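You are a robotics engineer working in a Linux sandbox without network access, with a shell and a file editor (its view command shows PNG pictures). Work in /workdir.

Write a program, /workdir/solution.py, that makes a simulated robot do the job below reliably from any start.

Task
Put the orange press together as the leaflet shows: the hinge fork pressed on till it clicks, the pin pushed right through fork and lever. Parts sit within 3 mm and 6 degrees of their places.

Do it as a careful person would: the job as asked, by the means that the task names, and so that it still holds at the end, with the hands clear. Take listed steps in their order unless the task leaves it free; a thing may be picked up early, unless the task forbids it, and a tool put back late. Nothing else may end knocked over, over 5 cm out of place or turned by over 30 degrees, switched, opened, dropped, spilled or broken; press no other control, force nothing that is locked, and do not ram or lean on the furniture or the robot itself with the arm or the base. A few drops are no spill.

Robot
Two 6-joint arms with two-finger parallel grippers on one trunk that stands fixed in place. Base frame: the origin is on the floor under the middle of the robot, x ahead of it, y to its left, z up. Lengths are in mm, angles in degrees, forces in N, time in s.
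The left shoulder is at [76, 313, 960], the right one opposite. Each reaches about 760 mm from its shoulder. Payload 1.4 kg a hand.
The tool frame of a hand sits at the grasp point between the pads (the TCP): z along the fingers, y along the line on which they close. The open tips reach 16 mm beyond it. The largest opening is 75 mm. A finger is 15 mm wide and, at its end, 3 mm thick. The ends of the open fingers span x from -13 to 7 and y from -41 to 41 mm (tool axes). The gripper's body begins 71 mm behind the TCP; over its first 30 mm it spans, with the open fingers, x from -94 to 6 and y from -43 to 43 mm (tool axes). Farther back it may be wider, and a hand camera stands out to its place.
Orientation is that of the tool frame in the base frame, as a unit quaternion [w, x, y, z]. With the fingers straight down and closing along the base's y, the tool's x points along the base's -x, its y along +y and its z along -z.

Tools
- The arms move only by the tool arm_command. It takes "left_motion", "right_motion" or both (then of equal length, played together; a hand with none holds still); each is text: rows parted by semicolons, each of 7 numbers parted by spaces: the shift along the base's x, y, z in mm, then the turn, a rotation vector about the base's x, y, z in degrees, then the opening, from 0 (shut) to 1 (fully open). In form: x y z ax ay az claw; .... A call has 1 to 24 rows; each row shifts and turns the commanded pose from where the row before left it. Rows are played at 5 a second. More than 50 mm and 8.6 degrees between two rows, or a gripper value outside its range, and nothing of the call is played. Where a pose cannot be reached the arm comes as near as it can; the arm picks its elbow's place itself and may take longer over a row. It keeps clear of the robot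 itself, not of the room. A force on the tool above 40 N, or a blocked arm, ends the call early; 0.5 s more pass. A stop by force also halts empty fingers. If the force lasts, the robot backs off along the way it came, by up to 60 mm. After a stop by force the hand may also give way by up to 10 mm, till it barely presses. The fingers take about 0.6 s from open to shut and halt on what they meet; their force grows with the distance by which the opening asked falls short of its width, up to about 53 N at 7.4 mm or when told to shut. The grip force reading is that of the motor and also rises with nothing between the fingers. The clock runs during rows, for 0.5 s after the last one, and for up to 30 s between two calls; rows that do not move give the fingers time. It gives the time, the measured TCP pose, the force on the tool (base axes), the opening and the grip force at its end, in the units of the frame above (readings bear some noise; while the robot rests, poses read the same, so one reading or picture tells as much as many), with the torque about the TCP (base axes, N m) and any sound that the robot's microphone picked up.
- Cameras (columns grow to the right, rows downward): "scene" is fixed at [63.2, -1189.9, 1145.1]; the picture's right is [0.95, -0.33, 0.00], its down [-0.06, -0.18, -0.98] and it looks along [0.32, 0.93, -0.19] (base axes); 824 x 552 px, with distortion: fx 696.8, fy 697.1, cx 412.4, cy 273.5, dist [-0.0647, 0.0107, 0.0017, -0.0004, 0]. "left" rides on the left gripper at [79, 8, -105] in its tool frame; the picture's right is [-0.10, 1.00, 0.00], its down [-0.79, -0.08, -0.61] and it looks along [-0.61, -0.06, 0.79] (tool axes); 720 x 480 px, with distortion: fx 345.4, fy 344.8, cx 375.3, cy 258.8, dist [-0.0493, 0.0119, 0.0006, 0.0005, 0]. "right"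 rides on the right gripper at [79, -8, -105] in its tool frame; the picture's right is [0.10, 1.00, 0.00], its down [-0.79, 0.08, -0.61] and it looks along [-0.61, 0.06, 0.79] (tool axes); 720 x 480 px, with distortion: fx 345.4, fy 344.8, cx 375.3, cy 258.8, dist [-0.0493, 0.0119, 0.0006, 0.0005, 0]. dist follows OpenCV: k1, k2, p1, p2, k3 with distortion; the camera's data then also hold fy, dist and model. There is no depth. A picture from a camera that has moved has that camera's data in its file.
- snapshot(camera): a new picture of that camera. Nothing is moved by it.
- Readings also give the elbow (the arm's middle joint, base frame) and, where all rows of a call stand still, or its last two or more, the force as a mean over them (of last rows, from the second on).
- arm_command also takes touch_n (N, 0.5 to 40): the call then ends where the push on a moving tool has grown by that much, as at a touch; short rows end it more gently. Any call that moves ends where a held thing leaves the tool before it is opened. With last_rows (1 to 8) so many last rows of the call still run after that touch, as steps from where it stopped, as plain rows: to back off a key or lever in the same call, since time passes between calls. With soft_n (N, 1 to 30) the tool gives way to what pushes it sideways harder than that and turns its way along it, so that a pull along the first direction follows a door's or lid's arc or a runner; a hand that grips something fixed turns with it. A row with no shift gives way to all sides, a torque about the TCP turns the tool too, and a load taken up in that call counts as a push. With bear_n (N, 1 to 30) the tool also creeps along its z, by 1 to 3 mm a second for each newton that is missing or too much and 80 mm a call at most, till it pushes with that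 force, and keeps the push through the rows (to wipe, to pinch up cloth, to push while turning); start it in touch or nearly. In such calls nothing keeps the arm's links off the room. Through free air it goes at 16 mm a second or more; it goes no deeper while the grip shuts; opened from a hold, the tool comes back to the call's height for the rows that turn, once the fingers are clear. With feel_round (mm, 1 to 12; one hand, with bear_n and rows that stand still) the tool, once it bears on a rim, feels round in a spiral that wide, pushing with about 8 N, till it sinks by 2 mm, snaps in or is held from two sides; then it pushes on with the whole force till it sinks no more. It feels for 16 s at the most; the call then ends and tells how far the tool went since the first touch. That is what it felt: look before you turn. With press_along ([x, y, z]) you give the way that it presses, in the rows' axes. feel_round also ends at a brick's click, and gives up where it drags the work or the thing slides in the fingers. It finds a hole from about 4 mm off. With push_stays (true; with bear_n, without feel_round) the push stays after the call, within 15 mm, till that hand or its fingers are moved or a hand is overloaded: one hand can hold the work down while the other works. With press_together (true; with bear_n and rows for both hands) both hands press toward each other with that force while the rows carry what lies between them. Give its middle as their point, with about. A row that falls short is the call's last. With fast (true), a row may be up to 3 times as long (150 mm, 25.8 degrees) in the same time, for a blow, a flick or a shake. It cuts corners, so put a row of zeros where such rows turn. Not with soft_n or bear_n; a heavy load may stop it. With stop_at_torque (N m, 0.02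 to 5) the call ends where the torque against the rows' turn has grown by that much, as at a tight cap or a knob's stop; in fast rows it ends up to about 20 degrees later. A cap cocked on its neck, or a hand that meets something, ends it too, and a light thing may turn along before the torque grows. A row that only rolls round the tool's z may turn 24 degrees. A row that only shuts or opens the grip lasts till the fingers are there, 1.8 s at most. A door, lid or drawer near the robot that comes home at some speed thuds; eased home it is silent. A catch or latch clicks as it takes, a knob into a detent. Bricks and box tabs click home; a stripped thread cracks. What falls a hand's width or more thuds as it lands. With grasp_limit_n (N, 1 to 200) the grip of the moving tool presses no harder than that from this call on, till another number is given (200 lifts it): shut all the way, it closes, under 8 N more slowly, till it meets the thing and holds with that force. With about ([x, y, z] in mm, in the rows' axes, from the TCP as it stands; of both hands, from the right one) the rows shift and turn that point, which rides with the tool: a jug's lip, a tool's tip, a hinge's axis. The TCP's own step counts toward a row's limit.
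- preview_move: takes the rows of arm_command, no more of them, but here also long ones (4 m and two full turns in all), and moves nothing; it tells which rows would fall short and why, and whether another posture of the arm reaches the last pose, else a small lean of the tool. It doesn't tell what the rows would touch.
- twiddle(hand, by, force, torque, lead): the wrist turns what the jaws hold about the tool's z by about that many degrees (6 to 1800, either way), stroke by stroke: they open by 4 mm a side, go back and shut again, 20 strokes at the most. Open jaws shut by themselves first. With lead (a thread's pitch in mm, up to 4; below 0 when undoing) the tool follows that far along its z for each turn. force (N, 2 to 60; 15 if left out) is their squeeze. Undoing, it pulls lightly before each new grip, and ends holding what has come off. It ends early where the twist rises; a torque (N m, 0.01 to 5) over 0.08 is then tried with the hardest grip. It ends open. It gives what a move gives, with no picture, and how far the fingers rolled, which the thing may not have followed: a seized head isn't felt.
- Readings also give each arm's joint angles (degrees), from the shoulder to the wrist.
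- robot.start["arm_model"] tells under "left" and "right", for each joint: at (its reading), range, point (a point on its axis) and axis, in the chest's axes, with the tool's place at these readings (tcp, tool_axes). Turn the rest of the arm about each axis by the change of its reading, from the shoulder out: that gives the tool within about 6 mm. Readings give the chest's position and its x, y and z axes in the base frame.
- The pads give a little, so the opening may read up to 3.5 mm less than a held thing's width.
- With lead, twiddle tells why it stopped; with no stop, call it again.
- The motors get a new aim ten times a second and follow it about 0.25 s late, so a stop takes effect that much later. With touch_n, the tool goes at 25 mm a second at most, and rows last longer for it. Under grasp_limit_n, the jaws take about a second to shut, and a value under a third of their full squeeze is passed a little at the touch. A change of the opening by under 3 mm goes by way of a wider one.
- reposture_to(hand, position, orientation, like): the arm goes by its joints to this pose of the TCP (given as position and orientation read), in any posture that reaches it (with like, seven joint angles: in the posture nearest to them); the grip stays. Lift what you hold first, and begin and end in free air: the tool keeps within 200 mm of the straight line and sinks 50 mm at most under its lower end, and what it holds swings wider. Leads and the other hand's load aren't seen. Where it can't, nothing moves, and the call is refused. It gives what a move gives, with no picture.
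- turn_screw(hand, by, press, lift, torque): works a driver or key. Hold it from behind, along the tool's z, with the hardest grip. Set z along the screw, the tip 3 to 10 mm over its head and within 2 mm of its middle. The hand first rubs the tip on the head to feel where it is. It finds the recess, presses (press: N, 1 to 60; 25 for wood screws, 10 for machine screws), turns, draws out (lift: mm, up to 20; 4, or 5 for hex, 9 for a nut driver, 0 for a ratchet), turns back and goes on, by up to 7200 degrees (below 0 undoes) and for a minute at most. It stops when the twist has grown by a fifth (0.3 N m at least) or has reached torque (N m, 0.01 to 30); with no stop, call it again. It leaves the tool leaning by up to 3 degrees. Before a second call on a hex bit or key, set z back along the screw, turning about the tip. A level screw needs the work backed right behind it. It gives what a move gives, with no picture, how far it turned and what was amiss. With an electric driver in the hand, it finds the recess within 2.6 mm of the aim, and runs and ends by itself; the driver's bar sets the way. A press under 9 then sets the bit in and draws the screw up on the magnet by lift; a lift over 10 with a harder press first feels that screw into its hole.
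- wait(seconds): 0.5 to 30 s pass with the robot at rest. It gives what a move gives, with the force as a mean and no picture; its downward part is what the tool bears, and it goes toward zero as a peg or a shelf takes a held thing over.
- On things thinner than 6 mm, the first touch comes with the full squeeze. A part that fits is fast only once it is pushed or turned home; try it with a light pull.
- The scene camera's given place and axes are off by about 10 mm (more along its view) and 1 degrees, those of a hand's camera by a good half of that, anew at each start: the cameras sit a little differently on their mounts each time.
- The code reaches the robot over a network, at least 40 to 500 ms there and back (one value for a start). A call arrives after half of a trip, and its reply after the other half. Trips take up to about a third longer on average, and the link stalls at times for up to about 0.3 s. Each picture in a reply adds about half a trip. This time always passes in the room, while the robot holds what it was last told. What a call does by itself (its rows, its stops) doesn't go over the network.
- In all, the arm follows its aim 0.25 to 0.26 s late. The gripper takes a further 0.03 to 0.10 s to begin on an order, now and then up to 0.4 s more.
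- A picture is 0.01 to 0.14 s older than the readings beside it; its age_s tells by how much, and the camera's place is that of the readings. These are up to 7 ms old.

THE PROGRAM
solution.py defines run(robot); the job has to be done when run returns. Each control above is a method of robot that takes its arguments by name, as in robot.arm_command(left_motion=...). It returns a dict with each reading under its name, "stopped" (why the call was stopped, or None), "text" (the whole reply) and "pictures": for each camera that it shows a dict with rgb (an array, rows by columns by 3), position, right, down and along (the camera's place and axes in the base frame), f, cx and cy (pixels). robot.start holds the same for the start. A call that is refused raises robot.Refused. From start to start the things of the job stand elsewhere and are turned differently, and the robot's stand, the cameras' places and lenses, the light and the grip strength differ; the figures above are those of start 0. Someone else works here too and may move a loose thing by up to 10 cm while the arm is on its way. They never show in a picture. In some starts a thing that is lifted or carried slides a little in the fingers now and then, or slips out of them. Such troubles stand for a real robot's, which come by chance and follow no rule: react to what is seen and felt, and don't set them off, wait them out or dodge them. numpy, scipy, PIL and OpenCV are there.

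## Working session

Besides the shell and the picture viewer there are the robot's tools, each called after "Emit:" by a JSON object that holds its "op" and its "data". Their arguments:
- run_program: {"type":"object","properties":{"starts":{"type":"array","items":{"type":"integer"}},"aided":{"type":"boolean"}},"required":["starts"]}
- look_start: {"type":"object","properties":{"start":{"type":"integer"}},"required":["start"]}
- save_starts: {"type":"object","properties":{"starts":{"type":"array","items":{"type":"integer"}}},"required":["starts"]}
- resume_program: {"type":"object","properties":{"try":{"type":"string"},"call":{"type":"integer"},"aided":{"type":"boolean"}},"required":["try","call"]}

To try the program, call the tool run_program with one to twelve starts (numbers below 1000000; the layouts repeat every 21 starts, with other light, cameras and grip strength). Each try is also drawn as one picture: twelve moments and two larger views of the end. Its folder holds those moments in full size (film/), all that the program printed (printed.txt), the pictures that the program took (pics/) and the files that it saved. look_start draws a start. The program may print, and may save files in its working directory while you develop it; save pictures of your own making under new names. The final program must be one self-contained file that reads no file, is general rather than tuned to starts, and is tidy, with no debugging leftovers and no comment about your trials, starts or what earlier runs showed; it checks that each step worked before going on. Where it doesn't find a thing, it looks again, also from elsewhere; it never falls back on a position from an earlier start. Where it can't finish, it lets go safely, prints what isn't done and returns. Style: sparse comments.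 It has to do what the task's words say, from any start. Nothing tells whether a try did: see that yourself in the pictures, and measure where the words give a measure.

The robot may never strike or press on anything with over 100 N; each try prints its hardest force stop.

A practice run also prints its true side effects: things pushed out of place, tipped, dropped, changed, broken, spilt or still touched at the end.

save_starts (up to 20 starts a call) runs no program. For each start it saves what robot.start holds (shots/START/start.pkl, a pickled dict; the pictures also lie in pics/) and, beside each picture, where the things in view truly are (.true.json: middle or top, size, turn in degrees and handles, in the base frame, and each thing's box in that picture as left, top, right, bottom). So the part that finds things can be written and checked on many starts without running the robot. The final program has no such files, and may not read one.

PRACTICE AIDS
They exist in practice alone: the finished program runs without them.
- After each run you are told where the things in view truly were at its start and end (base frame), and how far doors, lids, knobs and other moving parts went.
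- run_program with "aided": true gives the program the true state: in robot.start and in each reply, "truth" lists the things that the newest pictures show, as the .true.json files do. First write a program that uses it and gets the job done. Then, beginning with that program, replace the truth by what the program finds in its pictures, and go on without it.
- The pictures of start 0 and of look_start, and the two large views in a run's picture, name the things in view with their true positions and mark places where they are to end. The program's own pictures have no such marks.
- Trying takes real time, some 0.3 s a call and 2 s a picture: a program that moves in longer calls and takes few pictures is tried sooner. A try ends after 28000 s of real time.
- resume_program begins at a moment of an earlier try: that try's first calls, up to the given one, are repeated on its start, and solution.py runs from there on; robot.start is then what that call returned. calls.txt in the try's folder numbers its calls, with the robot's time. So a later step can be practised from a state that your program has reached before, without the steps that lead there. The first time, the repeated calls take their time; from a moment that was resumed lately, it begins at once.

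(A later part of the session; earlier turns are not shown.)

```bash
cd /workdir/dev; cat src/f_plan.py src/g_find.py
```

```text
# ---------------------------------------------------------------- planning

TABLE = 740.
WAYS = (0., .8, 3.)


class Space:
    """How far an arm and its load keep from obstacle points, the table and the robot's stand."""

    def __init__(self, arm, points, load=np.zeros((0, 3)), floor=TABLE):
        self.arm, self.tree, self.load, self.floor = arm, cKDTree(points), load, floor

    def clearance(self, q, width):
        """For each row of joint angles, up to 40 mm."""
        centres, radii = self.arm.spheres(q, width, self.load)
        x, y, z = np.moveaxis(centres, -1, 0)
        stand = np.hypot(np.maximum(x - 150, 0), np.maximum(z - 872, 0))
        shoulder = np.hypot(np.maximum(np.hypot(x - 60, np.abs(y) - 300) - 65, 0), np.maximum(z - 1010, 0))
        room = np.minimum.reduce([stand, shoulder, z - self.floor + 1])
        for pick, bound in ((radii == 0, 43), (radii > 0, 95)):
            room[:, pick] = np.minimum(room[:, pick], self.tree.query(centres[:, pick], eps=.1, distance_upper_bound=bound)[0] - 2.5)
        return np.minimum((room - radii).min(1), 40)

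    def escape(self, q, width, margin):
        """Joint angles along a short straight way from a tight place into free air."""
        T, here = self.arm.tools(q[None])[0], self.clearance(q[None], width)[0]
        best, inward = (here, q[None]), unit((self.arm.point[0] - T[:3, 3]) * [1, 1, 0])
        for way in (Z, Z - T[:3, 2], -T[:3, 2], Z + inward, Z + T[:3, 0], inward, T[:3, 0]) if here < margin else ():
            Q = self.arm.joints(np.array([shifted(T, unit(way) * d) for d in np.arange(0, 130, 9.)]))
            Q = Q[np.minimum.accumulate(self.arm.slack(Q)) > min(1, self.arm.slack(q) - 1)]
            if len(Q):
                room = self.clearance(Q, width)
                room = np.minimum(room, margin) * (np.minimum.accumulate(room) > min(here - 1.5, 5)) - .05 * np.arange(len(Q))
                best = max(best, (room.max(), Q[:room.argmax() + 1]), key=lambda b: b[0])
        return best[1]

    def path(self, start, end, width, margin=24):
        """Joint angles along a clear way between two postures, or None."""
        def trace(*corners):
            return np.vstack([np.linspace(a, b, int(np.abs(b - a).max() / .04) + 2)[1:] for a, b in zip(corners, corners[1:])])

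        def clear(Q):
            return all(self.clearance(Q[k::6], width).min() >= need for k in (2, 5, 0, 3, 1, 4) if k < len(Q))

        if not np.isfinite(end).all():
            return None
        need = min(*self.clearance(np.array([start, end]), width), margin) - 2
        if np.abs(end - start).max() < .25 and clear(trace(start, end)):
            return trace(start, end)
        out, back = self.escape(start, width, margin), self.escape(end, width, margin)[::-1]
        start, end = out[-1], back[0]
        need = max(min(*self.clearance(np.array([start, end]), width), margin) - 4, 4)
        rng, n = np.random.default_rng(0), 300
        detour = rng.uniform(0, 1, (n, 1)) * rng.normal([0, -.45, .15, .15, 0, 0], [.15, .3, .35, .35, .15, .1], (n, 6))
        detour[0] = 0
        vias = start + np.sort(rng.choice([0, .1, .3, .5, .7, .9, 1], (n, 2)))[..., None] * (end - start) + detour[:, None]
        vias = vias[self.arm.slack(vias).min(1) > min(2, *self.arm.slack(np.array([start, end]))) - .1]
        corners = np.concatenate([np.tile(start, (len(vias), 1, 1)), vias, np.tile(end, (len(vias), 1, 1))], 1)
        for k in np.argsort(norm(np.diff(corners, axis=1) * [1.5, 1.5, 1.5, 1, 1, .5], axis=2).sum(1)):
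            if self.clearance(vias[k], width).min() > need and clear(trace(*corners[k])):
                return np.vstack([out, out[-1:], trace(*corners[k]), back[:1], back])


def backed(T, way, distance):
    """Tool poses drawn back: upward, and the more against the fingers the greater way is."""
    T = np.array(T)
    T[..., :3, 3] += distance * unit(Z - way * T[..., :3, 2])
    return T


def shifted(T, d):
    return shift(d) @ T


def strain(arm, *poses):
    """A cost for each row of tool poses that grows toward the arm's limits."""
    slack = np.min([arm.slack(arm.joints(T.reshape(-1, 4, 4))) for T in poses], 0).reshape(poses[0].shape[:-2])
    return np.where(slack > 3, np.maximum(20 - slack, 0) / 8, np.inf)


def viewpoints(arm, target, near, far, n=700, seed=0):
    """Postures that put the target in the half of the picture above the fingers; with their camera poses."""
    rng = np.random.default_rng(seed)
    to = np.asarray(target) - arm.point[0]
    heading = np.degrees(np.arctan2(to[1], to[0]))
    angles = np.c_[heading + rng.uniform(-100, 100, n), -rng.uniform(-25, 60, n), rng.uniform(-70, 70, n)]
    R = Rotation.from_euler('ZYZ', angles, degrees=True).as_matrix() @ aim(0)
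    ray = R @ arm.mount[:3, :3] @ unit(np.c_[rng.uniform(-.35, .35, n), rng.uniform(-.34, -.26, n), np.ones(n)])[..., None]
    T = np.tile(np.eye(4), (n, 1, 1))
    T[:, :3, :3], T[:, :3, 3] = R, target - rng.uniform(near, far, (n, 1)) * ray[..., 0] - R @ arm.mount[:3, 3]
    q = arm.joints(T)
    good = arm.slack(q) > 6
    return q[good], T[good] @ arm.mount


class Leg:
    """One carry: which arm takes which grasp, and where to."""

    def __init__(self, arm, grasp, way_in, target, way_out, final):
        self.arm, self.grasp, self.way_in, self.target, self.way_out, self.final = arm, grasp, way_in, target, way_out, final


def plan_leg(arms, part, now, goals, axis, spots, obstacles, handicap):
    """The first carry on the cheapest way of a part from its pose now to a goal, over table spots if need be."""
    G = np.array([g.T for g in part.grasps])
    tree, skin = cKDTree(obstacles), part.shape.cloud(3)
    spaces = [Space(arm, obstacles) for arm in arms]
    stations, ways = [now] + goals, {}

    def costs(poses, at_goal):
        T = np.array(poses)[:, None] @ G
        lean = np.where(T[..., 2, 2] < -.4, (1 + T[..., 2, 2]) * 2, np.inf)
        more = [shifted(T, -axis * (part.travel + 10))] if at_goal else []
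        barred = np.array([np.inf if at_goal and not g.firm else 0 for g in part.grasps])
        return np.hstack([strain(arm, T, backed(T, .8, 50), *more) + lean + barred for arm in arms])

    def check(station, column):
        """The best way to come or go at a station, and what its tightness costs."""
        arm, space, grasp = arms[column // len(G)], spaces[column // len(G)], part.grasps[column % len(G)]
        T, at_goal = stations[station] @ grasp.T, 0 < station <= len(goals)
        own = Space(arm, apply(stations[station], skin))
        if station > len(goals) and tree.query(apply(stations[station], part.shape.cloud(12)))[0].min() < 25:
            C[station] = np.inf
            return 0, np.inf
        room = [40]
        if at_goal:
            q = arm.joints(np.array([shifted(T, -axis * d) for d in np.linspace(0, part.travel + 10, 6)]))
            room.append(space.clearance(q, grasp.width).min())
        options = []
        for way in WAYS:
            q = arm.joints(np.array([backed(T, way, d) for d in (0, 12, 25, 40, 55)]))
            if arm.slack(q).min() > 2:
                width = grasp.width + 10 if station else grasp.open
                least = min(*room, space.clearance(q, width).min(), own.clearance(q, grasp.open).min() + 2)
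                options.append((max(8 - least, 0) / 3 + way / 10 if least > 1.5 else np.inf, way))
        return min(options, default=(np.inf, 0))[::-1]

    own_cost = np.concatenate([np.array([g.cost for g in part.grasps]) + handicap(arm) for arm in arms])
    C = np.vstack([costs([now], False), costs(goals, True)])
    first, stop = 1 + len(goals), 5
    for _ in range(900):
        route, best = cheapest_route(C, own_cost, first, stop)
        if best > stop + 2 and len(stations) == first and len(spots):
            stations += spots
            C = np.vstack([C, costs(spots, False) + norm(np.array(spots)[:, :3, 3] - now[:3, 3], axis=1)[:, None] / 400])
            continue
        if best == np.inf:
            return None
        fresh = [cell for cell in route if cell not in ways]
        if not fresh:
            (_, column), (station, _) = route[:2]
            leg = Leg(arms[column // len(G)], part.grasps[column % len(G)], ways[route[0]], stations[station], ways[route[1]], station < first)
            leg.cost, leg.hops = best, len(route) // 2
            return leg
        for cell in fresh:
            ways[cell], extra = check(*cell)
            C[cell] += extra
        for cell in ways:
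            C[cell] -= .02


def cheapest_route(C, own_cost, first, stop):
    """C holds the cost of each hold (column) at the start (row 0), at goals and, from row first on, at spots."""
    onward, tables = C[1:first].min(0) + own_cost, [(C[1:first].argmin(0) + 1, None)]
    totals = [C[0] + onward]
    for _ in range(2 if len(C) > first else 0):
        leave = C[first:] + onward
        through = C[first:] + leave.min(1)[:, None]
        onward = through.min(0) + own_cost + stop
        tables.append((through.argmin(0) + first, leave.argmin(1)))
        totals.append(C[0] + onward)
    hops, column = np.unravel_index(np.argmin(totals), np.shape(totals))
    route, station = [], 0
    for target, next_column in tables[hops::-1]:
        route += [(station, column), (target[column], column)]
        station = target[column]
        column = column if next_column is None else next_column[station - first]
    return route, np.min(totals)


# ---------------------------------------------------------------- finding things on the table

CELL = 5.
GRID = np.stack(np.meshgrid(np.arange(150, 900, CELL), np.arange(-560, 560, CELL), indexing='ij'), -1)


def table_layers(views, images, others, height, margin=2):
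    """Images of each view laid out on the table's grid and averaged, and how many views show each cell."""
    total, count = 0, 0
    for view in views:
        C = apply(inv(view.T), np.dstack([GRID, np.full(GRID.shape[:2], TABLE + height)]))
        uv = view.pixel(C)
        shown = ((C[..., 2] > 40) * view.inside(uv) * (1 - share(view.cover(others, margin), uv)))
        total, count = total + np.array([share(image, uv) * shown for image in images(view)]), count + shown
    return total / (count + .01), count


def seeds(part, rest, views, others, centre, radius, count):
    """Places where the views agree on a patch of the part's colour and size with wood round it."""
    def blur(layer, mm):
        return cv2.GaussianBlur(layer * weight, (0, 0), mm / CELL) / (cv2.GaussianBlur(weight, (0, 0), mm / CELL) + .15)

    height = apply(rest, part.anchor)[2]
    (colour, wood), seen = table_layers(views, lambda v: (v.masks[part.colour - 1], v.wood), others, height)
    weight = seen / (seen + .25 * len(views) ** .5)
    score = (blur(colour, part.size / 3.5) - blur(colour, part.size)) * ramp(blur(wood, part.size + 15), .1, .45)
    score *= norm(GRID - centre[:2], axis=2) < radius
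    found = []
    while len(found) < count and score.max() > .06:
        found.append(GRID.reshape(-1, 2)[score.argmax()])
        score *= norm(GRID - found[-1], axis=2) > max(part.size * .7, 22)
    return [np.r_[p, TABLE + height] for p in found]


def on_table(body, mm=1.5, degrees=.7):
    """Ties a body to the table's height and to lying as body.rest has it."""
    turn = (body.T @ inv(body.rest))[:3, :3]
    yaw = np.degrees(np.arctan2(turn[1, 0] - turn[0, 1], turn[0, 0] + turn[1, 1]))
    flat = pose(rot(Z, yaw) @ body.rest[:3, :3], (*body.T[:2, 3], TABLE + body.rest[2, 3]))
    return Tie(body, (25, 25, mm), (degrees, degrees, 25), T=flat)


def clarity(view, point, radius, others, by_size=True):
    """How large and how freely a ball round the point shows in a view."""
    ball = unit(np.random.default_rng(0).normal(size=(40, 3))) * radius * [.7, .7, .3] + point
    C = apply(inv(view.T), ball)
    free = (C[:, 2] > 40) & view.inside(view.pixel(C)) & (cast(view, view.occluders(others), C / C[:, 2:])[0] > C[:, 2])
    return free.mean() ** 3 * (300 / norm(point - view.T[:3, 3])) ** by_size


def hunt(part, rest, seed, view, others, slop=1.):
    """Fits of the part, lying as rest, near a seed point in one view: (support, body), the best first."""
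    def placed(yaw, at):
        return Body(part.shape, pose(rot(Z, yaw), at) @ shift(-apply(rest, part.anchor)) @ rest, rest)

    def trial(yaw, at, reach):
        outline = Outline(view, placed(yaw, at), others, step=4, most=90)
        pixels, score = slide([outline], reach) if len(outline.P) > 10 else (0, 0)
        return score * len(outline.P) ** .3, yaw, view.onto(view.project(at) + pixels, at[2])[0]

    span = 360 / part.turns if rest[2, 2] > .9 else 360
    step = span / np.ceil(span / min(900 / part.shape.radius, 15)) if span > 20 else span
    trials = sorted((trial(yaw, seed, 16 if slop < 2 else 24) for yaw in np.arange(0, span - 1, step)), key=lambda t: -t[0])
    fits, tried = [], []
    for _, yaw, at in trials:
        if len(fits) < 3 and all(abs((yaw - other + span / 2) % span - span / 2) > 1.5 * step for other in tried):
            tried.append(yaw)
            _, yaw, at = max((trial(yaw + d * step, at, 8) for d in (np.arange(-2, 3) / 4 if span > 20 else [0])), key=lambda t: t[0])
            body = placed(yaw, at)
            reaches = (12, 8, 6, 4, 3, 2, 2) if slop > 2 else (7, 4, 3, 2, 2)
            fits.append((support(fit([(view, body)], [on_table(body, 1.5 * slop, .7 * slop)], others, reaches)[0]), body))
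    return sorted(fits, key=lambda t: -t[0])


def find(part, views, others, centre=np.zeros(3), radius=2000, rests=None, slop=1., enough=.62):
    """The best fit of a part in these views: its support and its body."""
    best = (0, None)
    for rest in rests or part.rests:
        for seed in seeds(part, rest, views, others, centre, radius, 5):
            clear = np.array([clarity(v, seed, part.shape.radius, others) for v in views])
            ranked = [views[k] for k in np.argsort(-clear)[:3] if clear[k] > .25 * clear.max()]
            for score, body in hunt(part, rest, seed, ranked[0], others, slop)[:2] if ranked else []:
                if len(ranked) > 1 and score > .25:
                    score = joint_fit(body, ranked, others)
                best = max(best, (score, body), key=lambda t: t[0])
            if best[0] > enough:
                return best
    return best


def joint_fit(body, views, others):
    """Fits a body on the table to several views, whose cameras may give a little. Returns the support."""
    poses = [v.T for v in views]
    ties = [on_table(body)] + [Tie(v, 1., .25) for v in views]
    outlines, _ = fit([(v, body) for v in views], ties, others, (7, 4, 3, 2, 2))
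    score = support(outlines)
    for v, T in zip(views, poses):
        v.T = T
    return score
```

```bash
cd /workdir/dev; cat src/h_room.py src/i_job.py
```

```text
# ---------------------------------------------------------------- the room

class Stuck(Exception):
    pass


class Room:
    """What is known of the bench, and how the arms move over it."""

    def __init__(self, robot):
        self.arms, self.kit = [Arm(robot, side) for side in ('left', 'right')], make_kit()
        self.base, self.leaflet, self.parts = None, None, {}
        self.floor, self.clutter, self.bare = TABLE + 150, np.array([[2000., 0, 0]]), np.zeros(GRID.shape[:2], bool)
        self.rng = np.random.default_rng(0)

    def other(self, arm):
        return self.arms[arm is self.arms[0]]

    def bodies(self, *but):
        return [b for b in (self.base, self.leaflet, *self.parts.values()) if b is not None and b not in but]

    def obstacles(self, *but):
        points = [self.clutter] + [apply(b.T, b.shape.cloud(4 + 6 * (b is self.leaflet))) for b in self.bodies(*but)]
        if self.base is not None and self.leaflet is None:
            points += [apply(self.base.T @ shift(x, 100, 0), leaflet_shape().cloud(15)) for x in (-200, 80)]
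        return np.vstack(points)

    def space(self, arm):
        points = np.r_[self.obstacles(arm.load), self.other(arm).skin(self.other(arm).q)]
        if arm.load is None:
            return Space(arm, points, floor=self.floor)
        return Space(arm, points, apply(arm.hold, arm.load.shape.cloud(8)), self.floor)

    def move(self, arm, q, rest=2):
        """Takes the arm to a posture by a clear way, sending the other arm aside if need be. False if there is none."""
        arm.bias = np.eye(4)
        way = self.space(arm).path(arm.q, q, arm.width)
        other = self.other(arm)
        if way is None and other.load is None and not other.parked and self.park(other):
            way = self.space(arm).path(arm.q, q, arm.width)
        if way is None:
            log('no way', arm.side, np.degrees(q))  # dev
            return False
        arm.parked = False
        stopped = arm.play(np.r_[way[1:-1:2], [q]], rest)
        if stopped or apart(arm.read, arm.command)[0] > 20:
            log('move fell short', arm.side, stopped, apart(arm.read, arm.command))  # dev
            arm.command = arm.read.copy()
            return False
        return True

    def park(self, arm):
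        if not arm.parked:
            arm.parked = None
            arm.parked = self.move(arm, arm.joints(pose(aim(0, 10), (300, arm.sign * 430, 985)))[0], 0)
        return arm.parked

    def look_at(self, arm, target, radius, near, far, merit=lambda q: 0, ignore=()):
        """A view of a place from where it shows freely, or None."""
        q, cameras = viewpoints(arm, target, near, far, seed=self.rng.integers(1 << 30))
        if not len(q):
            return None
        space, others = self.space(arm), self.bodies(*ignore)
        score = merit(q) - .25 * norm(q - arm.q, axis=1) + 1.5 * np.minimum(-cameras[:, 2, 2], .7)
        picks = [k for k in np.argsort(-score)[:60] if space.clearance(q[k:k + 1], arm.width)[0] > 30][:12]
        for k in sorted(picks, key=lambda k: -score[k] - 3 * clarity(arm.imagine(cameras[k]), target, radius, others, False))[:3]:
            if self.move(arm, q[k]):
                return arm.look()

    def survey(self):
        views = []
        for arm in self.arms:
            views += self.first_sight(arm)
            for _ in range(5):
                seen = np.array([s[0] for s in arm.sightings])
                view = self.look_at(arm, apply(self.base.T, (-50, 0, 50)), 110, 270, 400, ignore=[self.base],
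                                    merit=lambda q: 1.5 * np.minimum(norm((q[:, None] - seen) * [1, 1, 1, 1, 1, .6], axis=2).min(1), 1.5))
                if view is not None:
                    views.append(view)
                    self.sight_base(view, 50 if len(seen) < 3 else 24)
            for x, y in ((620, 270), (340, 230)):
                views.append(self.look_at(arm, np.array([x, arm.sign * y, TABLE]), 130, 300, 400))
            self.park(arm)
        views = [v for v in views if v is not None]
        for view in views:
            view.T = view.arm.tools(view.q)[0] @ view.arm.mount
        mark('survey', (self, views))  # dev
        self.find_leaflet(views)
        self.find_parts(views)
        self.map_table(views)
        self.floor = TABLE

    def first_sight(self, arm):
        """Places the camera on the hand, and looks round until it has seen the base."""
        views = []
        for x, y, yaw, tilt in ((340, 170, -25, 20), (350, 60, -40, 25), (340, 200, -10, 10), (330, 220, 10, 25), (330, 50, -60, 10)):
            if not self.move(arm, arm.joints(pose(aim(arm.sign * yaw, tilt), (x, arm.sign * y, 980)))[0]):
                continue
            views.append(arm.look())
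            if len(views) == 1:
                arm.grip(0, 4)
                arm.find_mount(views + [arm.look()])
                arm.grip(75, 4)
            score, body = find(BASE, views[-1:], [], slop=5)
            if score > .6:
                if self.base is None:
                    self.base = Body(BASE.shape, pose(rot(Z, np.degrees(angle_about(Z, X, body.T[:3, 0]))), (*body.T[:2, 3], TABLE)))
                views[-1].T = self.base.T @ inv(body.T) @ views[-1].T
                self.floor = TABLE + 85
                if self.sight_base(views[-1], 8):
                    return views
        raise Stuck('the base of the press was not found')

    def sight_base(self, view, reach):
        outlines, _ = register(view, [self.base], reach, spins=(-3, 0, 3) if reach > 30 else (0,))
        if support(outlines, 150) > .6:
            view.arm.sightings.append(sighting(view, outlines, self.base))
            calibrate(self.arms, self.base)
            return True

    def find_leaflet(self, views):
        """The leaflet stands somewhere behind the base."""
        offsets = np.stack(np.meshgrid(np.arange(-180, 181, 5.), np.arange(-50, 61, 4.), 0), -1).reshape(-1, 3) @ self.base.T[:3, :3].T
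        best = []
        for yaw in np.arange(-8, 9, 2):
            body = Body(leaflet_shape(), self.base.T @ pose(rot(Z, yaw), (-62, 125, 0)), rims_only=True)
            score = sum(o.rate(o.view.project(apply(body.T, o.P) + offsets[:, None]))
                        for o in (Outline(v, body, [self.base], step=15, most=50, margin=-100) for v in views) if len(o.P))
            best.append((np.max(score), shifted(body.T, offsets[np.argmax(score)])))
        body.T = max(best, key=lambda b: b[0])[1]
        if joint_fit(body, views, [self.base]) > .4:
            self.leaflet = body

    def find_parts(self, views):
        for name in ('lever', 'ring', 'funnel', 'strainer', 'sleeve', 'fork', 'pin'):
            score, body = find(self.kit[name], views, self.bodies(), rests=self.kit[name].rests[:1])
            log('found', name, '%.2f' % score, body and apply(body.T, body.shape.middle))  # dev
            if score > .5:
                self.parts[name] = body

    def map_table(self, views):
        """Marks bare wood, where parts may be set down, and the things that are no part of the job."""
        (wood, clay), _ = table_layers(views, lambda v: (v.wood, np.minimum(v.light, v.masks[ORANGE - 1])), self.bodies(), 0, 5)
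        under = cKDTree(np.vstack([apply(b.T, b.shape.cloud(8))[:, :2] for b in self.parts.values()] or [[0, 0]])).query(GRID)[0] < 25
        self.bare = (wood > .5) | under
        clay = cv2.morphologyEx(((clay > .6) & ~under).astype(np.uint8), cv2.MORPH_OPEN, np.ones((2, 2))) > 0
        self.clutter = np.vstack([self.clutter] + [level(GRID[clay], TABLE + z) for z in (12, 30)])


# ---------------------------------------------------------------- the job

HOVER = 10.


class Job(Room):
    def __init__(self, robot):
        super().__init__(robot)
        self.seated, self.failures = [], []

    # Where things are and where they belong

    def built(self):
        return [self.base] + [self.parts[name] for name in self.seated]

    def axis(self, name):
        return self.base.T[:3, :3] @ self.kit[name].way

    def goals(self, name):
        part = self.kit[name]
        T = self.base.T @ part.seat
        below = {'funnel': 'ring', 'strainer': 'funnel', 'lever': 'fork', 'pin': 'fork'}.get(name)
        if below:
            carrier = self.parts[below].T
            if below == 'funnel':
                carrier = pose(T[:3, :3], carrier[:3, 3] + 55 * (carrier[:3, 2] - Z))
            T = carrier @ inv(self.kit[below].seat) @ part.seat
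        return [T @ pose(rot(Z, 360 * k / part.turns)) for k in range(part.turns)]

    def spots(self, name):
        """Poses on bare wood where a part may be set down for a new grasp."""
        part, margin = self.kit[name], cv2.distanceTransform(self.bare.astype(np.uint8), cv2.DIST_L2, 3) * CELL
        places = GRID[::10, ::10][(margin[::10, ::10] > 35)]
        places = places[(places[:, 0] > 230) & (places[:, 0] < 620) & (np.abs(places[:, 1]) < 380)]
        taken = cKDTree(self.obstacles(self.parts[name])[:, :2])
        places = places[taken.query(places)[0] > 45]
        poses = [pose(rot(Z, yaw), (*p, TABLE)) @ shift(-apply(rest, part.anchor) * [1, 1, 0]) @ rest
                 for p in places for rest in part.rests[:1] for yaw in range(0, 360 // part.turns, 30)]
        cells = [np.rint((apply(T, part.shape.cloud(25))[:, :2] - GRID[0, 0]) / CELL).astype(int) for T in poses]
        return [T for T, c in zip(poses, cells) if margin[tuple(np.clip(c, 0, np.array(margin.shape) - 1).T)].min() > 10]

    def respot(self, name, view):
        """Refits a loose part in a new view, searching round its last place if it is not there."""
        part, body = self.kit[name], self.parts[name]
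        others, fresh = self.bodies(body), Body(body.shape, body.T, body.rest)
        middle = apply(body.T, body.shape.middle)
        pixels, _ = slide([Outline(view, fresh, others, step=5, most=120)], 24)
        fresh.T = shifted(fresh.T, view.onto(view.project(middle) + pixels, middle[2])[0] - middle)
        outlines, _ = fit([(view, fresh)], [on_table(fresh, 2, .8)], others, (9, 6, 4, 3, 2, 2))
        score = support(outlines)
        log('respot', name, '%.2f' % score, gap(body.T, fresh.T) * DEG); shot('respot', outlines)  # dev
        if score < .66:
            score, fresh = max((score, fresh), find(part, [view], others, middle, 160), key=lambda t: t[0])
            log('  search', '%.2f' % score, gap(body.T, fresh.T) * DEG)  # dev
        if score > .5:
            body.T, body.rest = fresh.T, fresh.rest
            return True

    def seek(self, name):
        """Looks for a part from above, near its last place first and then all over the bench."""
        part, last = self.kit[name], self.parts.pop(name, None)
        places = [(x, y, TABLE) for x in (380, 600) for y in (-250, 0, 250)]
        if last is not None:
            middle = apply(last.T, last.shape.middle) * [1, 1, 0] + TABLE * Z
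            places = [middle, middle] + sorted(places, key=lambda p: norm(p - middle))
        self.floor, views = TABLE + 85, []
        for place in np.array(places):
            for arm in sorted(self.arms, key=lambda a: -a.sign * place[1]):
                view = self.look_at(arm, place, 130, 280, 400)
                if view is not None:
                    views = views[-2:] + [view]
                    score, body = find(part, views, self.bodies())
                    log('seek', name, '%.2f' % score)  # dev
                    if score > .55:
                        self.parts[name], self.floor = body, TABLE
                        return
                    break
        self.floor = TABLE
        raise Stuck(f'the {name} was not found')

    # Taking and setting down

    def take(self, name, leg):
        """Picks a part up. False if it was not where the plan had it, or not gripped."""
        arm, grasp, body = leg.arm, leg.grasp, self.parts[name]
        planned = body.T
        arm.opening = grasp.open
        if not self.move(arm, arm.joints(backed(planned @ grasp.T, leg.way_in, 55))[0]):
            self.failures.append((arm, grasp))
            return False
        for height in (0, 0, 0, None):
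            if not self.respot(name, arm.look()):
                arm.steer(backed(planned @ grasp.T, leg.way_in, 55))
                self.seek(name)
                return False
            if self.kit[name].turns > 4:
                body.T = pose(planned[:3, :3], body.T[:3, 3])
            wanted = body.T @ grasp.T
            if apart(planned @ grasp.T, wanted)[0] > 18 or apart(planned, body.T)[1] > 10:
                arm.steer(backed(planned @ grasp.T, leg.way_in, 55))
                return False
            miss = gap(np.eye(4), inv(wanted) @ arm.tool)
            log('take miss', miss * DEG)  # dev
            if height is None or norm(miss / [2.5, 1.5, 2, .05, .08, .05]) < 1.2:
                break
            if norm(miss[:3]) > 25:
                arm.steer(backed(wanted, leg.way_in, 30), rest=0)
            arm.settle(wanted)
        hold = inv(arm.tool) @ body.T
        arm.grip(0, 4)
        log('gripped', arm.width, arm.reply[arm.side + '_grip_force'])  # dev
        if abs(arm.width + 1.5 - grasp.width) > 4.5 or arm.width < .4:
            arm.grip(grasp.open, 3)
            arm.steer(backed(wanted, leg.way_in, 55))
            self.failures.append((arm, grasp))
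            return False
        d = gap(np.eye(4), hold @ grasp.T) * [1, 0, 1, 0, 1, 0]
        arm.load, arm.hold, arm.pinch = body, nudge(np.eye(4), d) @ inv(grasp.T), arm.width
        arm.steer(backed(wanted, leg.way_in, 55), 8)
        return self.feel(name, arm.look())

    def feel(self, name, view):
        """Finds how a part sits in the hand. If it is gone, looks for it and returns False."""
        arm, body = view.arm, self.parts[name]
        score = 0
        if arm.width > arm.pinch - 5 and arm.width > .3 * arm.pinch:
            for turns in ([0], np.arange(-40, 41, 5)):
                trials = []
                for turn in turns:
                    body.T = arm.tool @ pose(rot(Y, turn)) @ arm.hold
                    pixels, rating = slide([Outline(view, body, step=5, most=120)], 10 if len(turns) == 1 else 24)
                    C = apply(inv(view.T), arm.tool[:3, 3])
                    trials.append((rating, shifted(body.T, view.T[:3, :2] @ (pixels / view.f * C[2]))))
                body.T = max(trials, key=lambda t: t[0])[1]
                outlines, _ = fit([(view, body)], [self.in_hand(view, 1 if len(turns) == 1 else 3)], (), (9, 6, 4, 3, 2, 2))
                score = support(outlines)
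                log('feel', name, '%.2f' % score, gap(np.eye(4), inv(arm.tool) @ body.T @ inv(arm.hold)) * DEG); shot('feel', outlines)  # dev
                if score > .55:
                    break
        if score > .4:
            arm.hold = inv(arm.tool) @ body.T
            return True
        log('lost', name, arm.width)  # dev
        arm.load = None
        arm.grip(75, 3)
        self.seek(name)
        return False

    def in_hand(self, view, slop=1.):
        arm = view.arm
        return Tie(arm.load, np.array([2.5, .7, 2.5]) * slop, np.array([2, 5, 2]) * slop, view, np.eye(4), inv(arm.hold), inv(arm.mount))

    def let_go(self, arm, width, way):
        """Eases the arm, opens the fingers and draws them away."""
        arm.steer(arm.tool)
        arm.load = None
        arm.grip(width, 3)
        arm.steer(backed(arm.tool, way, 55), 8)

    def set_down(self, name, leg):
        arm, body = leg.arm, self.parts[name]
        if not self.move(arm, arm.joints(backed(leg.target @ inv(arm.hold), leg.way_out, 40))[0]):
            raise Stuck(f'no way to carry the {name}')
        if not self.feel(name, arm.look()):
            return
        wanted = leg.target @ inv(arm.hold)
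        arm.settle(shifted(wanted, 5 * Z), 1.5, 2)
        arm.steer(shifted(wanted, -4 * Z), 2.5)
        log('set down', gap(wanted, arm.tool) * DEG)  # dev
        self.let_go(arm, leg.grasp.open, leg.way_out)
        body.T, body.rest = leg.target, self.kit[name].rests[0]
        if not self.respot(name, arm.look()):
            self.seek(name)

    # Fitting

    def post_observer(self, name, arm, goal, leg):
        """Puts the free hand's camera where it sees the joint across the holding hand's line of sight."""
        eye, part, axis = self.other(arm), self.kit[name], self.axis(name)
        focus = apply(goal, part.mouth) - axis * part.travel
        blind = focus - (arm.tool @ arm.mount)[:3, 3]
        blind = unit(blind - Z * blind[2])
        q, cameras = viewpoints(eye, focus - 15 * Z, 170, 330, 2500, self.rng.integers(1 << 30))
        ray = focus - cameras[:, :3, 3]
        score = 2 * norm(cross(unit(ray), blind), axis=1) - 2 * np.abs(unit(ray)[:, 2] + .4) - norm(ray, axis=1) / 250 - .1 * norm(q - eye.q, axis=1)
        seat = goal @ inv(arm.hold)
        swept = [arm.skin(k) for k in arm.joints(np.array([arm.tool, seat, backed(seat, leg.way_out, 55)])) if np.isfinite(k).all()]
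        space = Space(eye, np.vstack([self.obstacles(), *swept]), floor=TABLE + 40)
        hand = [Body(arm.fingers, arm.tool)]
        picks = [k for k in np.argsort(-score)[:150] if space.clearance(q[k:k + 1], eye.width)[0] > 25][:20]
        for k in sorted(picks, key=lambda k: -score[k] - 2 * clarity(eye.imagine(cameras[k]), focus, 40, hand, False))[:4]:
            if self.move(eye, q[k]):
                return eye

    def measure(self, arm, eye, reach=8):
        """Fits the held part and the press in fresh views of both hands. Returns the part's support."""
        body, built = arm.load, self.built()
        views = [a.look() for a in (arm, eye) if a is not None]
        poses, hand = [v.T for v in views], Body(arm.fingers, arm.tool)
        others = self.bodies() + [hand]
        for view in views[::-1]:
            if reach > 8 and sum(len(Outline(view, b, others).P) for b in built) > 60:
                register(view, built, reach, others, mm=2.5, degrees=.7)
            hand.T = views[0].T @ inv(arm.mount)
            body.T = hand.T @ arm.hold
        ties = [Tie(v, 2, .5, T=T) for v, T in zip(views, poses)] + [self.in_hand(views[0], .6)]
        ties += [Tie(b, .6, .6) for b in built[1:]]
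        outlines, spread = fit([(v, b) for v in views for b in built + [body]], ties, others, (8, 5, 3, 2, 2))
        for view in views:
            view.arm.trust(view)
        arm.hold = inv(arm.tool) @ body.T
        log('measure', ' '.join('%.2f/%d' % (o.support(), len(o.P)) for o in outlines), *[gap(T, v.T) * DEG for v, T in zip(views, poses)]); shot('measure', outlines, body)  # dev
        return support([o for o in outlines if o.body is body])

    def offset(self, name, goal):
        """How far a part is short of its seat, and how far its leading end is to the side."""
        part, axis = self.kit[name], self.axis(name)
        d = apply(goal, part.mouth) - apply(self.parts[name].T, part.mouth)
        return d @ axis, d - axis * (d @ axis)

    def fit_on(self, name, leg):
        arm, part, axis = leg.arm, self.kit[name], self.axis(name)
        turn = np.argmin([apart(T, leg.target)[1] for T in self.goals(name)])

        def goal():
            return self.goals(name)[turn]

        def short(distance):
            return shifted(goal(), -axis * distance) @ inv(arm.hold)

        if not (self.move(arm, arm.joints(short(part.travel + HOVER))[0])):
            raise Stuck(f'no way to carry the {name}')
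        if not self.feel(name, arm.look()):
            return
        eye = self.post_observer(name, arm, goal(), leg)
        mark('hover_' + name, (self, leg, eye))  # dev
        self.measure(arm, eye, 20)
        for attempt in range(4):
            for _ in range(3):
                miss = arm.settle(short(part.travel + 3), .7, 6, axis)
                self.measure(arm, eye)
                along, aside = self.offset(name, goal())
                log('poised %.1f' % miss, '%.1f' % (along - part.travel), aside, gap(self.parts[name].T, goal())[3:] * 57.3)  # dev
                if norm(aside) < .8:
                    break
            arm.steer(nudge(arm.tools(arm.solve(arm.command))[0], np.r_[axis * 11, 0, 0, 0]), 2)
            log('entered by reading', self.offset(name, goal()), arm.force)  # dev
            self.measure(arm, eye)
            along, aside = self.offset(name, goal())
            log('entered', '%.1f' % (along - part.travel), aside)  # dev
            if along < part.travel - 3.5:
                break
        else:
            raise Stuck(f'the {name} would not go on')
        for more in (5, 12, 20, 30):
            stopped = arm.steer(short(-more), 6)
            log('home by reading', more, stopped, self.offset(name, goal()), arm.force, arm.reply['text'][-200:] if 'ound' in arm.reply['text'] else '')  # dev
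            self.measure(arm, eye, 12)
            along, aside = self.offset(name, goal())
            log('home', '%.1f' % along, aside)  # dev
            if along < 2:
                break
        self.let_go(arm, leg.grasp.width + 14, leg.way_out)
        self.seated.append(name)

    def mount(self, name):
        part = self.kit[name]
        for _ in range(12):
            mark('plan_' + name, self)  # dev
            if name not in self.parts:
                self.seek(name)
            body = self.parts[name]
            leg = plan_leg(self.arms, part, body.T, self.goals(name), self.axis(name), self.spots(name), self.obstacles(body),
                           lambda arm: np.array([3. * self.failures.count((arm, g)) for g in part.grasps]))
            if leg is None:
                raise Stuck(f'the {name} cannot be reached')
            log('leg', name, leg.arm.side, 'hops', leg.hops, 'cost %.1f' % leg.cost, 'grasp', leg.grasp.T[:3, 1], leg.grasp.T[:3, 2], leg.way_in, leg.way_out)  # dev
            self.park(self.other(leg.arm))
            if self.take(name, leg):
                self.fit_on(name, leg) if leg.final else self.set_down(name, leg)
            if name in self.seated:
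                return
        raise Stuck(f'the {name} could not be fitted')

    def work(self):
        if self.base is None:  # dev
            self.survey()  # dev
        for name in self.kit:
            if name not in self.seated:
                self.mount(name)
        for arm in self.arms:
            self.park(arm)
```

```bash
cd /workdir/dev; cat dbg.py wrap.py lib.py sh.py; ls ../runs/012_start1 ../runs/012_start1/*/ | head -120; tail -40 ../runs/012_start1/log.txt
```

```text
import pickle, glob, json, time, sys
np.set_printoptions(precision=2, suppress=True, linewidth=170)
def picT(p):
    U, _, Vt = np.linalg.svd(np.c_[p['right'], p['down'], p['along']])
    return pose(U @ Vt, p['position'])
def draw(view, outlines, zoom=3, size=None, pad=15, flip=True, text='', focus=None):
    uv = np.vstack([o.place()[1] for o in outlines if focus is None or o.body is focus] + [np.zeros((0, 2))])
    if not len(uv): return np.zeros((size or 100, size or 100, 3), np.uint8)
    c = (uv.min(0) + uv.max(0)) / 2; half = (uv.max(0) - uv.min(0)).max() / 2 + pad
    if size: zoom = size / 2 / half
    n = size or int(2 * half * zoom)
    sg = -1 if flip else 1
    A = np.array([[sg * zoom, 0, n / 2 - sg * zoom * c[0]], [0, sg * zoom, n / 2 - sg * zoom * c[1]]])
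    im = cv2.warpAffine(np.ascontiguousarray(view.rgb[..., ::-1]), A, (n, n), flags=cv2.INTER_CUBIC)
    for o in outlines:
        p = o.place()[1] @ A[:, :2].T + A[:, 2]
        w = o.weight * np.exp(-(o.misses() / 1.5) ** 2) if hasattr(o, 'weight') else np.ones(len(p))
        for q, k in zip(p, w):
            cv2.circle(im, tuple(np.rint(q * 16).astype(int)), 14, (0, 255, 0) if k > .3 else (255, 0, 255), -1, cv2.LINE_AA, 4)
    cv2.putText(im, text, (4, 16), 0, .5, (255, 0, 0), 2)
    return im
def sheet(ims, cols, fn='/tmp/a.png'):
    ims = list(ims)
    while len(ims) % cols: ims.append(ims[0] * 0)
    cv2.imwrite(fn, np.vstack([np.hstack(ims[i:i + cols]) for i in range(0, len(ims), cols)]))
import os, functools
STOP_AFTER = None
RESUME = None
PIC_DIR = None
COUNT = {'calls': 0, 'pics': 0, 'marks': 0}
def _view_state(v):
    d = {k: x for k, x in v.__dict__.items() if k not in ('rgb', 'image', 'classes', 'masks', 'ridges', 'light', 'wood')}
    d['picture'] = {**d['picture'], 'rgb': np.zeros((v.size[1], v.size[0], 0), np.uint8)}
    return d
def _view_getattr(v, k):
    if k != 'rgb': raise AttributeError(k)
    d, n = v.__dict__['source']
    d = d or PIC_DIR
    files = sorted((f for f in glob.glob(d + '/pics/*.png') if not os.path.basename(f).startswith('000')), key=lambda f: int(os.path.basename(f).split('_')[0]))
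    v.rgb = cv2.imread(files[n])[..., ::-1].copy()
    return v.rgb
View.__getstate__ = _view_state
View.__getattr__ = _view_getattr
_look = Arm.look
def _look2(self):
    v = _look(self); v.source = (None, COUNT['pics']); COUNT['pics'] += 1
    return v
Arm.look = _look2
class Tap:
    def __init__(s, robot): s._r = robot; s.start = robot.start; s.Refused = robot.Refused; s.t = 0
    def __getattr__(s, k):
        if k.startswith('__'): raise AttributeError(k)
        def call(**kw):
            r = getattr(s._r, k)(**kw); COUNT['calls'] += 1
            s.t = r.get('time_s', s.t)
            CALLS.append((k, kw, {a: b for a, b in r.items() if a != 'pictures'}))
            return r
        return call
    def __reduce__(s): return (type(None), ())
CALLS = []
class _P(pickle.Pickler):
    def persistent_id(s, o):
        if isinstance(o, Tap): return 'robot'
        if isinstance(o, type) and o.__module__ == Arm.__module__: return 'class:' + o.__name__
        if isinstance(o, dict) and 'pictures' in o and o['pictures']: return 'reply'
class _U(pickle.Unpickler):
    robot = None
    def persistent_load(s, k):
        return s.robot if k == 'robot' else {} if k == 'reply' else globals()[k[6:]]
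def mark(tag, obj):
    os.makedirs('marks', exist_ok=True)
    with open('marks/%03d_%s_c%d.pkl' % (COUNT['marks'], tag, COUNT['calls']), 'wb') as f: _P(f).dump(obj)
    COUNT['marks'] += 1
def unmark(fn, robot=None):
    global PIC_DIR
    PIC_DIR = os.path.dirname(os.path.dirname(fn))
    u = _U(open(fn, 'rb')); u.robot = robot
    return u.load()
def log(*a):
    with open('log.txt', 'a') as f: print('[%d %.0fs]' % (COUNT['calls'], next((c[2]['time_s'] for c in CALLS[::-1] if 'time_s' in c[2]), 0)), *a, file=f)
def finish():
    pickle.dump(CALLS, open('calls.pkl', 'wb'))
DEG = np.array([1, 1, 1, 57.3, 57.3, 57.3])
LIVE = False
np.set_printoptions(precision=1, suppress=True, linewidth=200, legacy='1.25')
def shot(tag, outlines, focus=None):
    if not LIVE: return
    os.makedirs('shots', exist_ok=True)
    ims = []
    for v in {id(o.view): o.view for o in outlines}.values():
        mine = [o for o in outlines if o.view is v]
        ims.append(draw(v, mine, size=400, pad=20 if focus is None else 45, text='%d %s' % (COUNT['calls'], tag), focus=focus))
    cv2.imwrite('shots/%03d_%s.jpg' % (COUNT['calls'], tag), np.hstack(ims))
_mark, _log = mark, log
def mark(tag, obj):
    if LIVE: _mark(tag, obj)
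def log(*a):
    _log(*a) if LIVE else print(*a)
def dev_run(robot):
    global LIVE
    LIVE = True
    cv2.setNumThreads(1)
    robot = Tap(robot); t = time.process_time()
    if RESUME:
        job = unmark(RESUME, robot)
        COUNT['calls'] = int(RESUME.split('_c')[-1][:-4])
        job.kit = make_kit()
        for n, b in job.parts.items(): b.shape = job.kit[n].shape; b.rest = getattr(b, 'rest', job.kit[n].rests[0])
        job.base.shape = BASE.shape
    else:
        job = Job(robot)
    try:
        job.work()
        print('done')
    except Stuck as e:
        print('STUCK', e)
    finally:
        print('cpu %.0f' % (time.process_time() - t), job.seated); mark('end', job); finish()
run = dev_run
import os
_d = os.path.dirname(os.path.abspath(__file__)) if '__file__' in globals() else '/workdir/dev'
for _f in ('sol.py', 'dbg.py', 'wrap.py'):
    exec(compile(open('/workdir/dev/' + _f).read(), '/workdir/dev/' + _f, 'exec'))
def marks(run, tag=''):
    return sorted(glob.glob('/workdir/runs/%s/marks/*%s*' % (run, tag)))
def overlay(v, bodies, scale=2/3, others=()):
    im = np.ascontiguousarray(v.rgb[..., ::-1]).copy()
    for b in bodies:
        o = Outline(v, b, [*bodies, *others])
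        if len(o.P):
            for p in o.place()[1]: cv2.circle(im, tuple(np.rint(p * 16).astype(int)), 16, (255, 0, 0), -1, cv2.LINE_AA, 4)
    return cv2.resize(im[::-1, ::-1], None, fx=scale, fy=scale, interpolation=cv2.INTER_AREA)
import sys,glob,cv2,numpy as np
run=sys.argv[1]; lo,hi=int(sys.argv[2]),int(sys.argv[3]); size=int(sys.argv[4]) if len(sys.argv)>4 else 350
tiles=[]
for f in sorted(glob.glob('/workdir/runs/%s/shots/*'%run)):
    if lo<=int(f.split('/')[-1].split('_')[0])<=hi:
        im=cv2.imread(f); tiles+=[cv2.resize(im[:,k:k+400],(size,size),interpolation=cv2.INTER_AREA) for k in range(0,im.shape[1],400)]
cols=min(1400//size,len(tiles))
while len(tiles)%cols: tiles.append(tiles[0]*0)
cv2.imwrite('/tmp/a.png',np.vstack([np.hstack(tiles[i:i+cols]) for i in range(0,len(tiles),cols)]))
../runs/012_start1:
calls.pkl
calls.txt
film
film.png
log.txt
marks
pics
printed.txt
shots
solution.py

../runs/012_start1/film/:
00_0s.png
01_20s.png
02_43s.png
03_67s.png
04_90s.png
05_126s.png
06_151s.png
07_183s.png
08_215s.png
09_278s.png
10_332s.png
11_383s.png

../runs/012_start1/marks/:
000_plan_ring_c78.pkl
001_hover_ring_c96.pkl
002_plan_funnel_c112.pkl
003_hover_funnel_c126.pkl
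004_plan_strainer_c145.pkl
005_hover_strainer_c161.pkl
006_plan_fork_c182.pkl
007_end_c210.pkl

../runs/012_start1/pics/:
106_right.json
106_right.png
112_right.json
112_right.png
116_right.json
116_right.png
118_right.json
118_right.png
122_right.json
122_right.png
123_left.json
123_left.png
127_right.json
127_right.png
128_left.json
128_left.png
130_right.json
130_right.png
131_left.json
131_left.png
133_right.json
133_right.png
135_left.json
135_left.png
142_left.json
142_left.png
146_left.json
146_left.png
149_left.json
149_left.png
152_left.json
152_left.png
155_left.json
155_left.png
156_right.json
156_right.png
159_left.json
159_left.png
160_right.json
160_right.png
164_left.json
164_left.png
165_right.json
165_right.png
167_left.json
167_left.png
168_right.json
168_right.png
170_left.json
170_left.png
171_right.json
171_right.png
179_left.json
179_left.png
185_left.json
185_left.png
188_left.json
188_left.png
191_left.json
191_left.png
193_left.json
193_left.png
194_right.json
194_right.png
199_left.json
199_left.png
200_right.json
200_right.png
203_left.json
203_left.png
204_right.json
204_right.png
206_left.json
206_left.png
207_right.json
207_right.png
210_left.json
210_left.png
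211_right.json
211_right.png
219_right.json
219_right.png
223_right.json
[137 261s] entered by reading (27.307466753103313, array([-1.1,  0.3,  0. ])) [ 0.1 -0.1 -0.2]
[139 261s] measure 0.83/66 0.00/0 0.94/205 0.83/395 0.97/194 0.28/30 0.87/246 0.79/180 [0.3 0.5 0.4 0.  0.  0. ] [-0.  -0.2 -0.6  0.1 -0.1  0. ]
[139 261s] entered -7.0 [-0.8 -0.2  0. ]
[140 264s] home by reading 5 None (-0.6619230444695177, array([ 0.4, -0.5,  0. ])) [ 2.1 -1.3  2.7] 
[142 264s] measure 0.83/112 0.00/0 0.89/104 0.85/380 0.97/193 0.26/30 0.81/140 0.89/158 [-0.2 -0.2  0.9  0.  -0.1 -0. ] [-0.2  0.1  0.4 -0.   0.  -0. ]
[142 264s] home 0.6 [ 0.5 -0.8  0. ]
[145 269s] leg strainer left hops 1 cost 2.3 grasp [0.6 0.8 0. ] [-0.4  0.3 -0.9] 0.0 0.0
[149 283s] respot strainer 0.80 [-3.4  1.4  1.2 -0.   0.1 -0.3]
[149 283s] take miss [ 25.7   2.4 -49.5   0.3  -0.1   0.2]
[155 289s] respot strainer 0.78 [ 0.1 -1.4 -0.5 -0.   0.1 -2.3]
[155 289s] take miss [ 1.7  0.4  1.3  0.2  0.2 -0.1]
[156 290s] gripped 37.3 50.9
[158 292s] feel strainer 0.83 [-3.5 -0.2  2.7  0.   4.   0.1]
[160 298s] feel strainer 0.73 [-0.1  0.  -0.2 -0.   0.4 -0.1]
[163 302s] measure 0.82/116 0.75/6 0.83/56 0.97/66 0.72/193 0.93/117 0.70/26 0.88/127 0.83/96 0.92/123 [-2.  -1.7 -3.2  0.2 -0.2  0.1] [ 0.  -0.6  1.2 -0.1 -0.2 -0.1]
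[169 308s] measure 0.80/111 0.83/4 0.84/57 0.00/0 0.56/195 0.93/117 0.69/26 0.85/126 0.87/95 0.92/119 [ 0.5  0.9  0.1 -0.  -0.1  0.1] [ 0.1 -0.1 -0.1  0.  -0.   0. ]
[169 308s] poised 0.6 2.2 [ 0.1 -1.1  0. ] [ 0.4 -0.5 -0.1]
[173 310s] measure 0.79/110 0.82/6 0.81/56 0.00/0 0.58/196 0.94/116 0.74/26 0.87/127 0.88/100 0.93/121 [ 0.   0.  -0.1  0.   0.1 -0. ] [ 0.  -0.2 -0.1  0.  -0.   0. ]
[173 310s] poised 0.5 3.3 [ 0.1 -0.7  0. ] [ 0.4 -0.3 -0.1]
[174 313s] entered by reading (20.437469145405657, array([-0.7,  0.4,  0. ])) [ 0.7 -0.8 -0.5]
[176 313s] measure 0.77/110 0.78/6 0.83/57 0.00/0 0.44/197 0.94/116 0.76/27 0.86/128 0.98/50 0.92/85 [-0.3  0.  -0.1 -0.  -0.1  0. ] [-0.  -0.2 -0.   0.   0.  -0. ]
[176 313s] entered -4.8 [-0.4 -0.4  0. ]
[177 315s] home by reading 5 None (0.37749591890951706, array([-0.6,  0.2,  0. ])) [ 2.3 -4.1  2.7] 
[179 315s] measure 0.76/119 0.69/7 0.81/57 0.95/215 0.44/58 0.93/119 0.72/25 0.87/127 0.90/90 0.81/15 [-0.1 -1.2 -0.5  0.1 -0.1 -0.1] [-0.2  0.3 -0.  -0.   0.  -0. ]
[179 315s] home 0.6 [-0.1  0.6  0. ]
[182 321s] leg fork right hops 1 cost 3.8 grasp [-1. -0. -0.] [-0.   0.3 -0.9] 0.0 0.0
[186 335s] respot fork 0.88 [ 1.5 -0.9  1.1 -0.  -0.6  0.9]
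[186 335s] take miss [-17.6   1.  -51.5   0.5   0.2   0.5]
[190 338s] respot fork 0.87 [ 0.6  1.9 -0.5 -0.1  0.1  0.4]
[190 338s] take miss [-2.1  0.6  0.5  0.1  0.1  0.3]
[191 340s] gripped 35.4 50.9
[193 343s] lost fork 0.1
[196 347s] seek fork 0.46
[198 351s] seek fork 0.48
[200 355s] seek fork 0.48
[202 360s] seek fork 0.41
[204 367s] seek fork 0.34
[206 373s] seek fork 0.44
[208 378s] seek fork 0.48
[210 383s] seek fork 0.51
```

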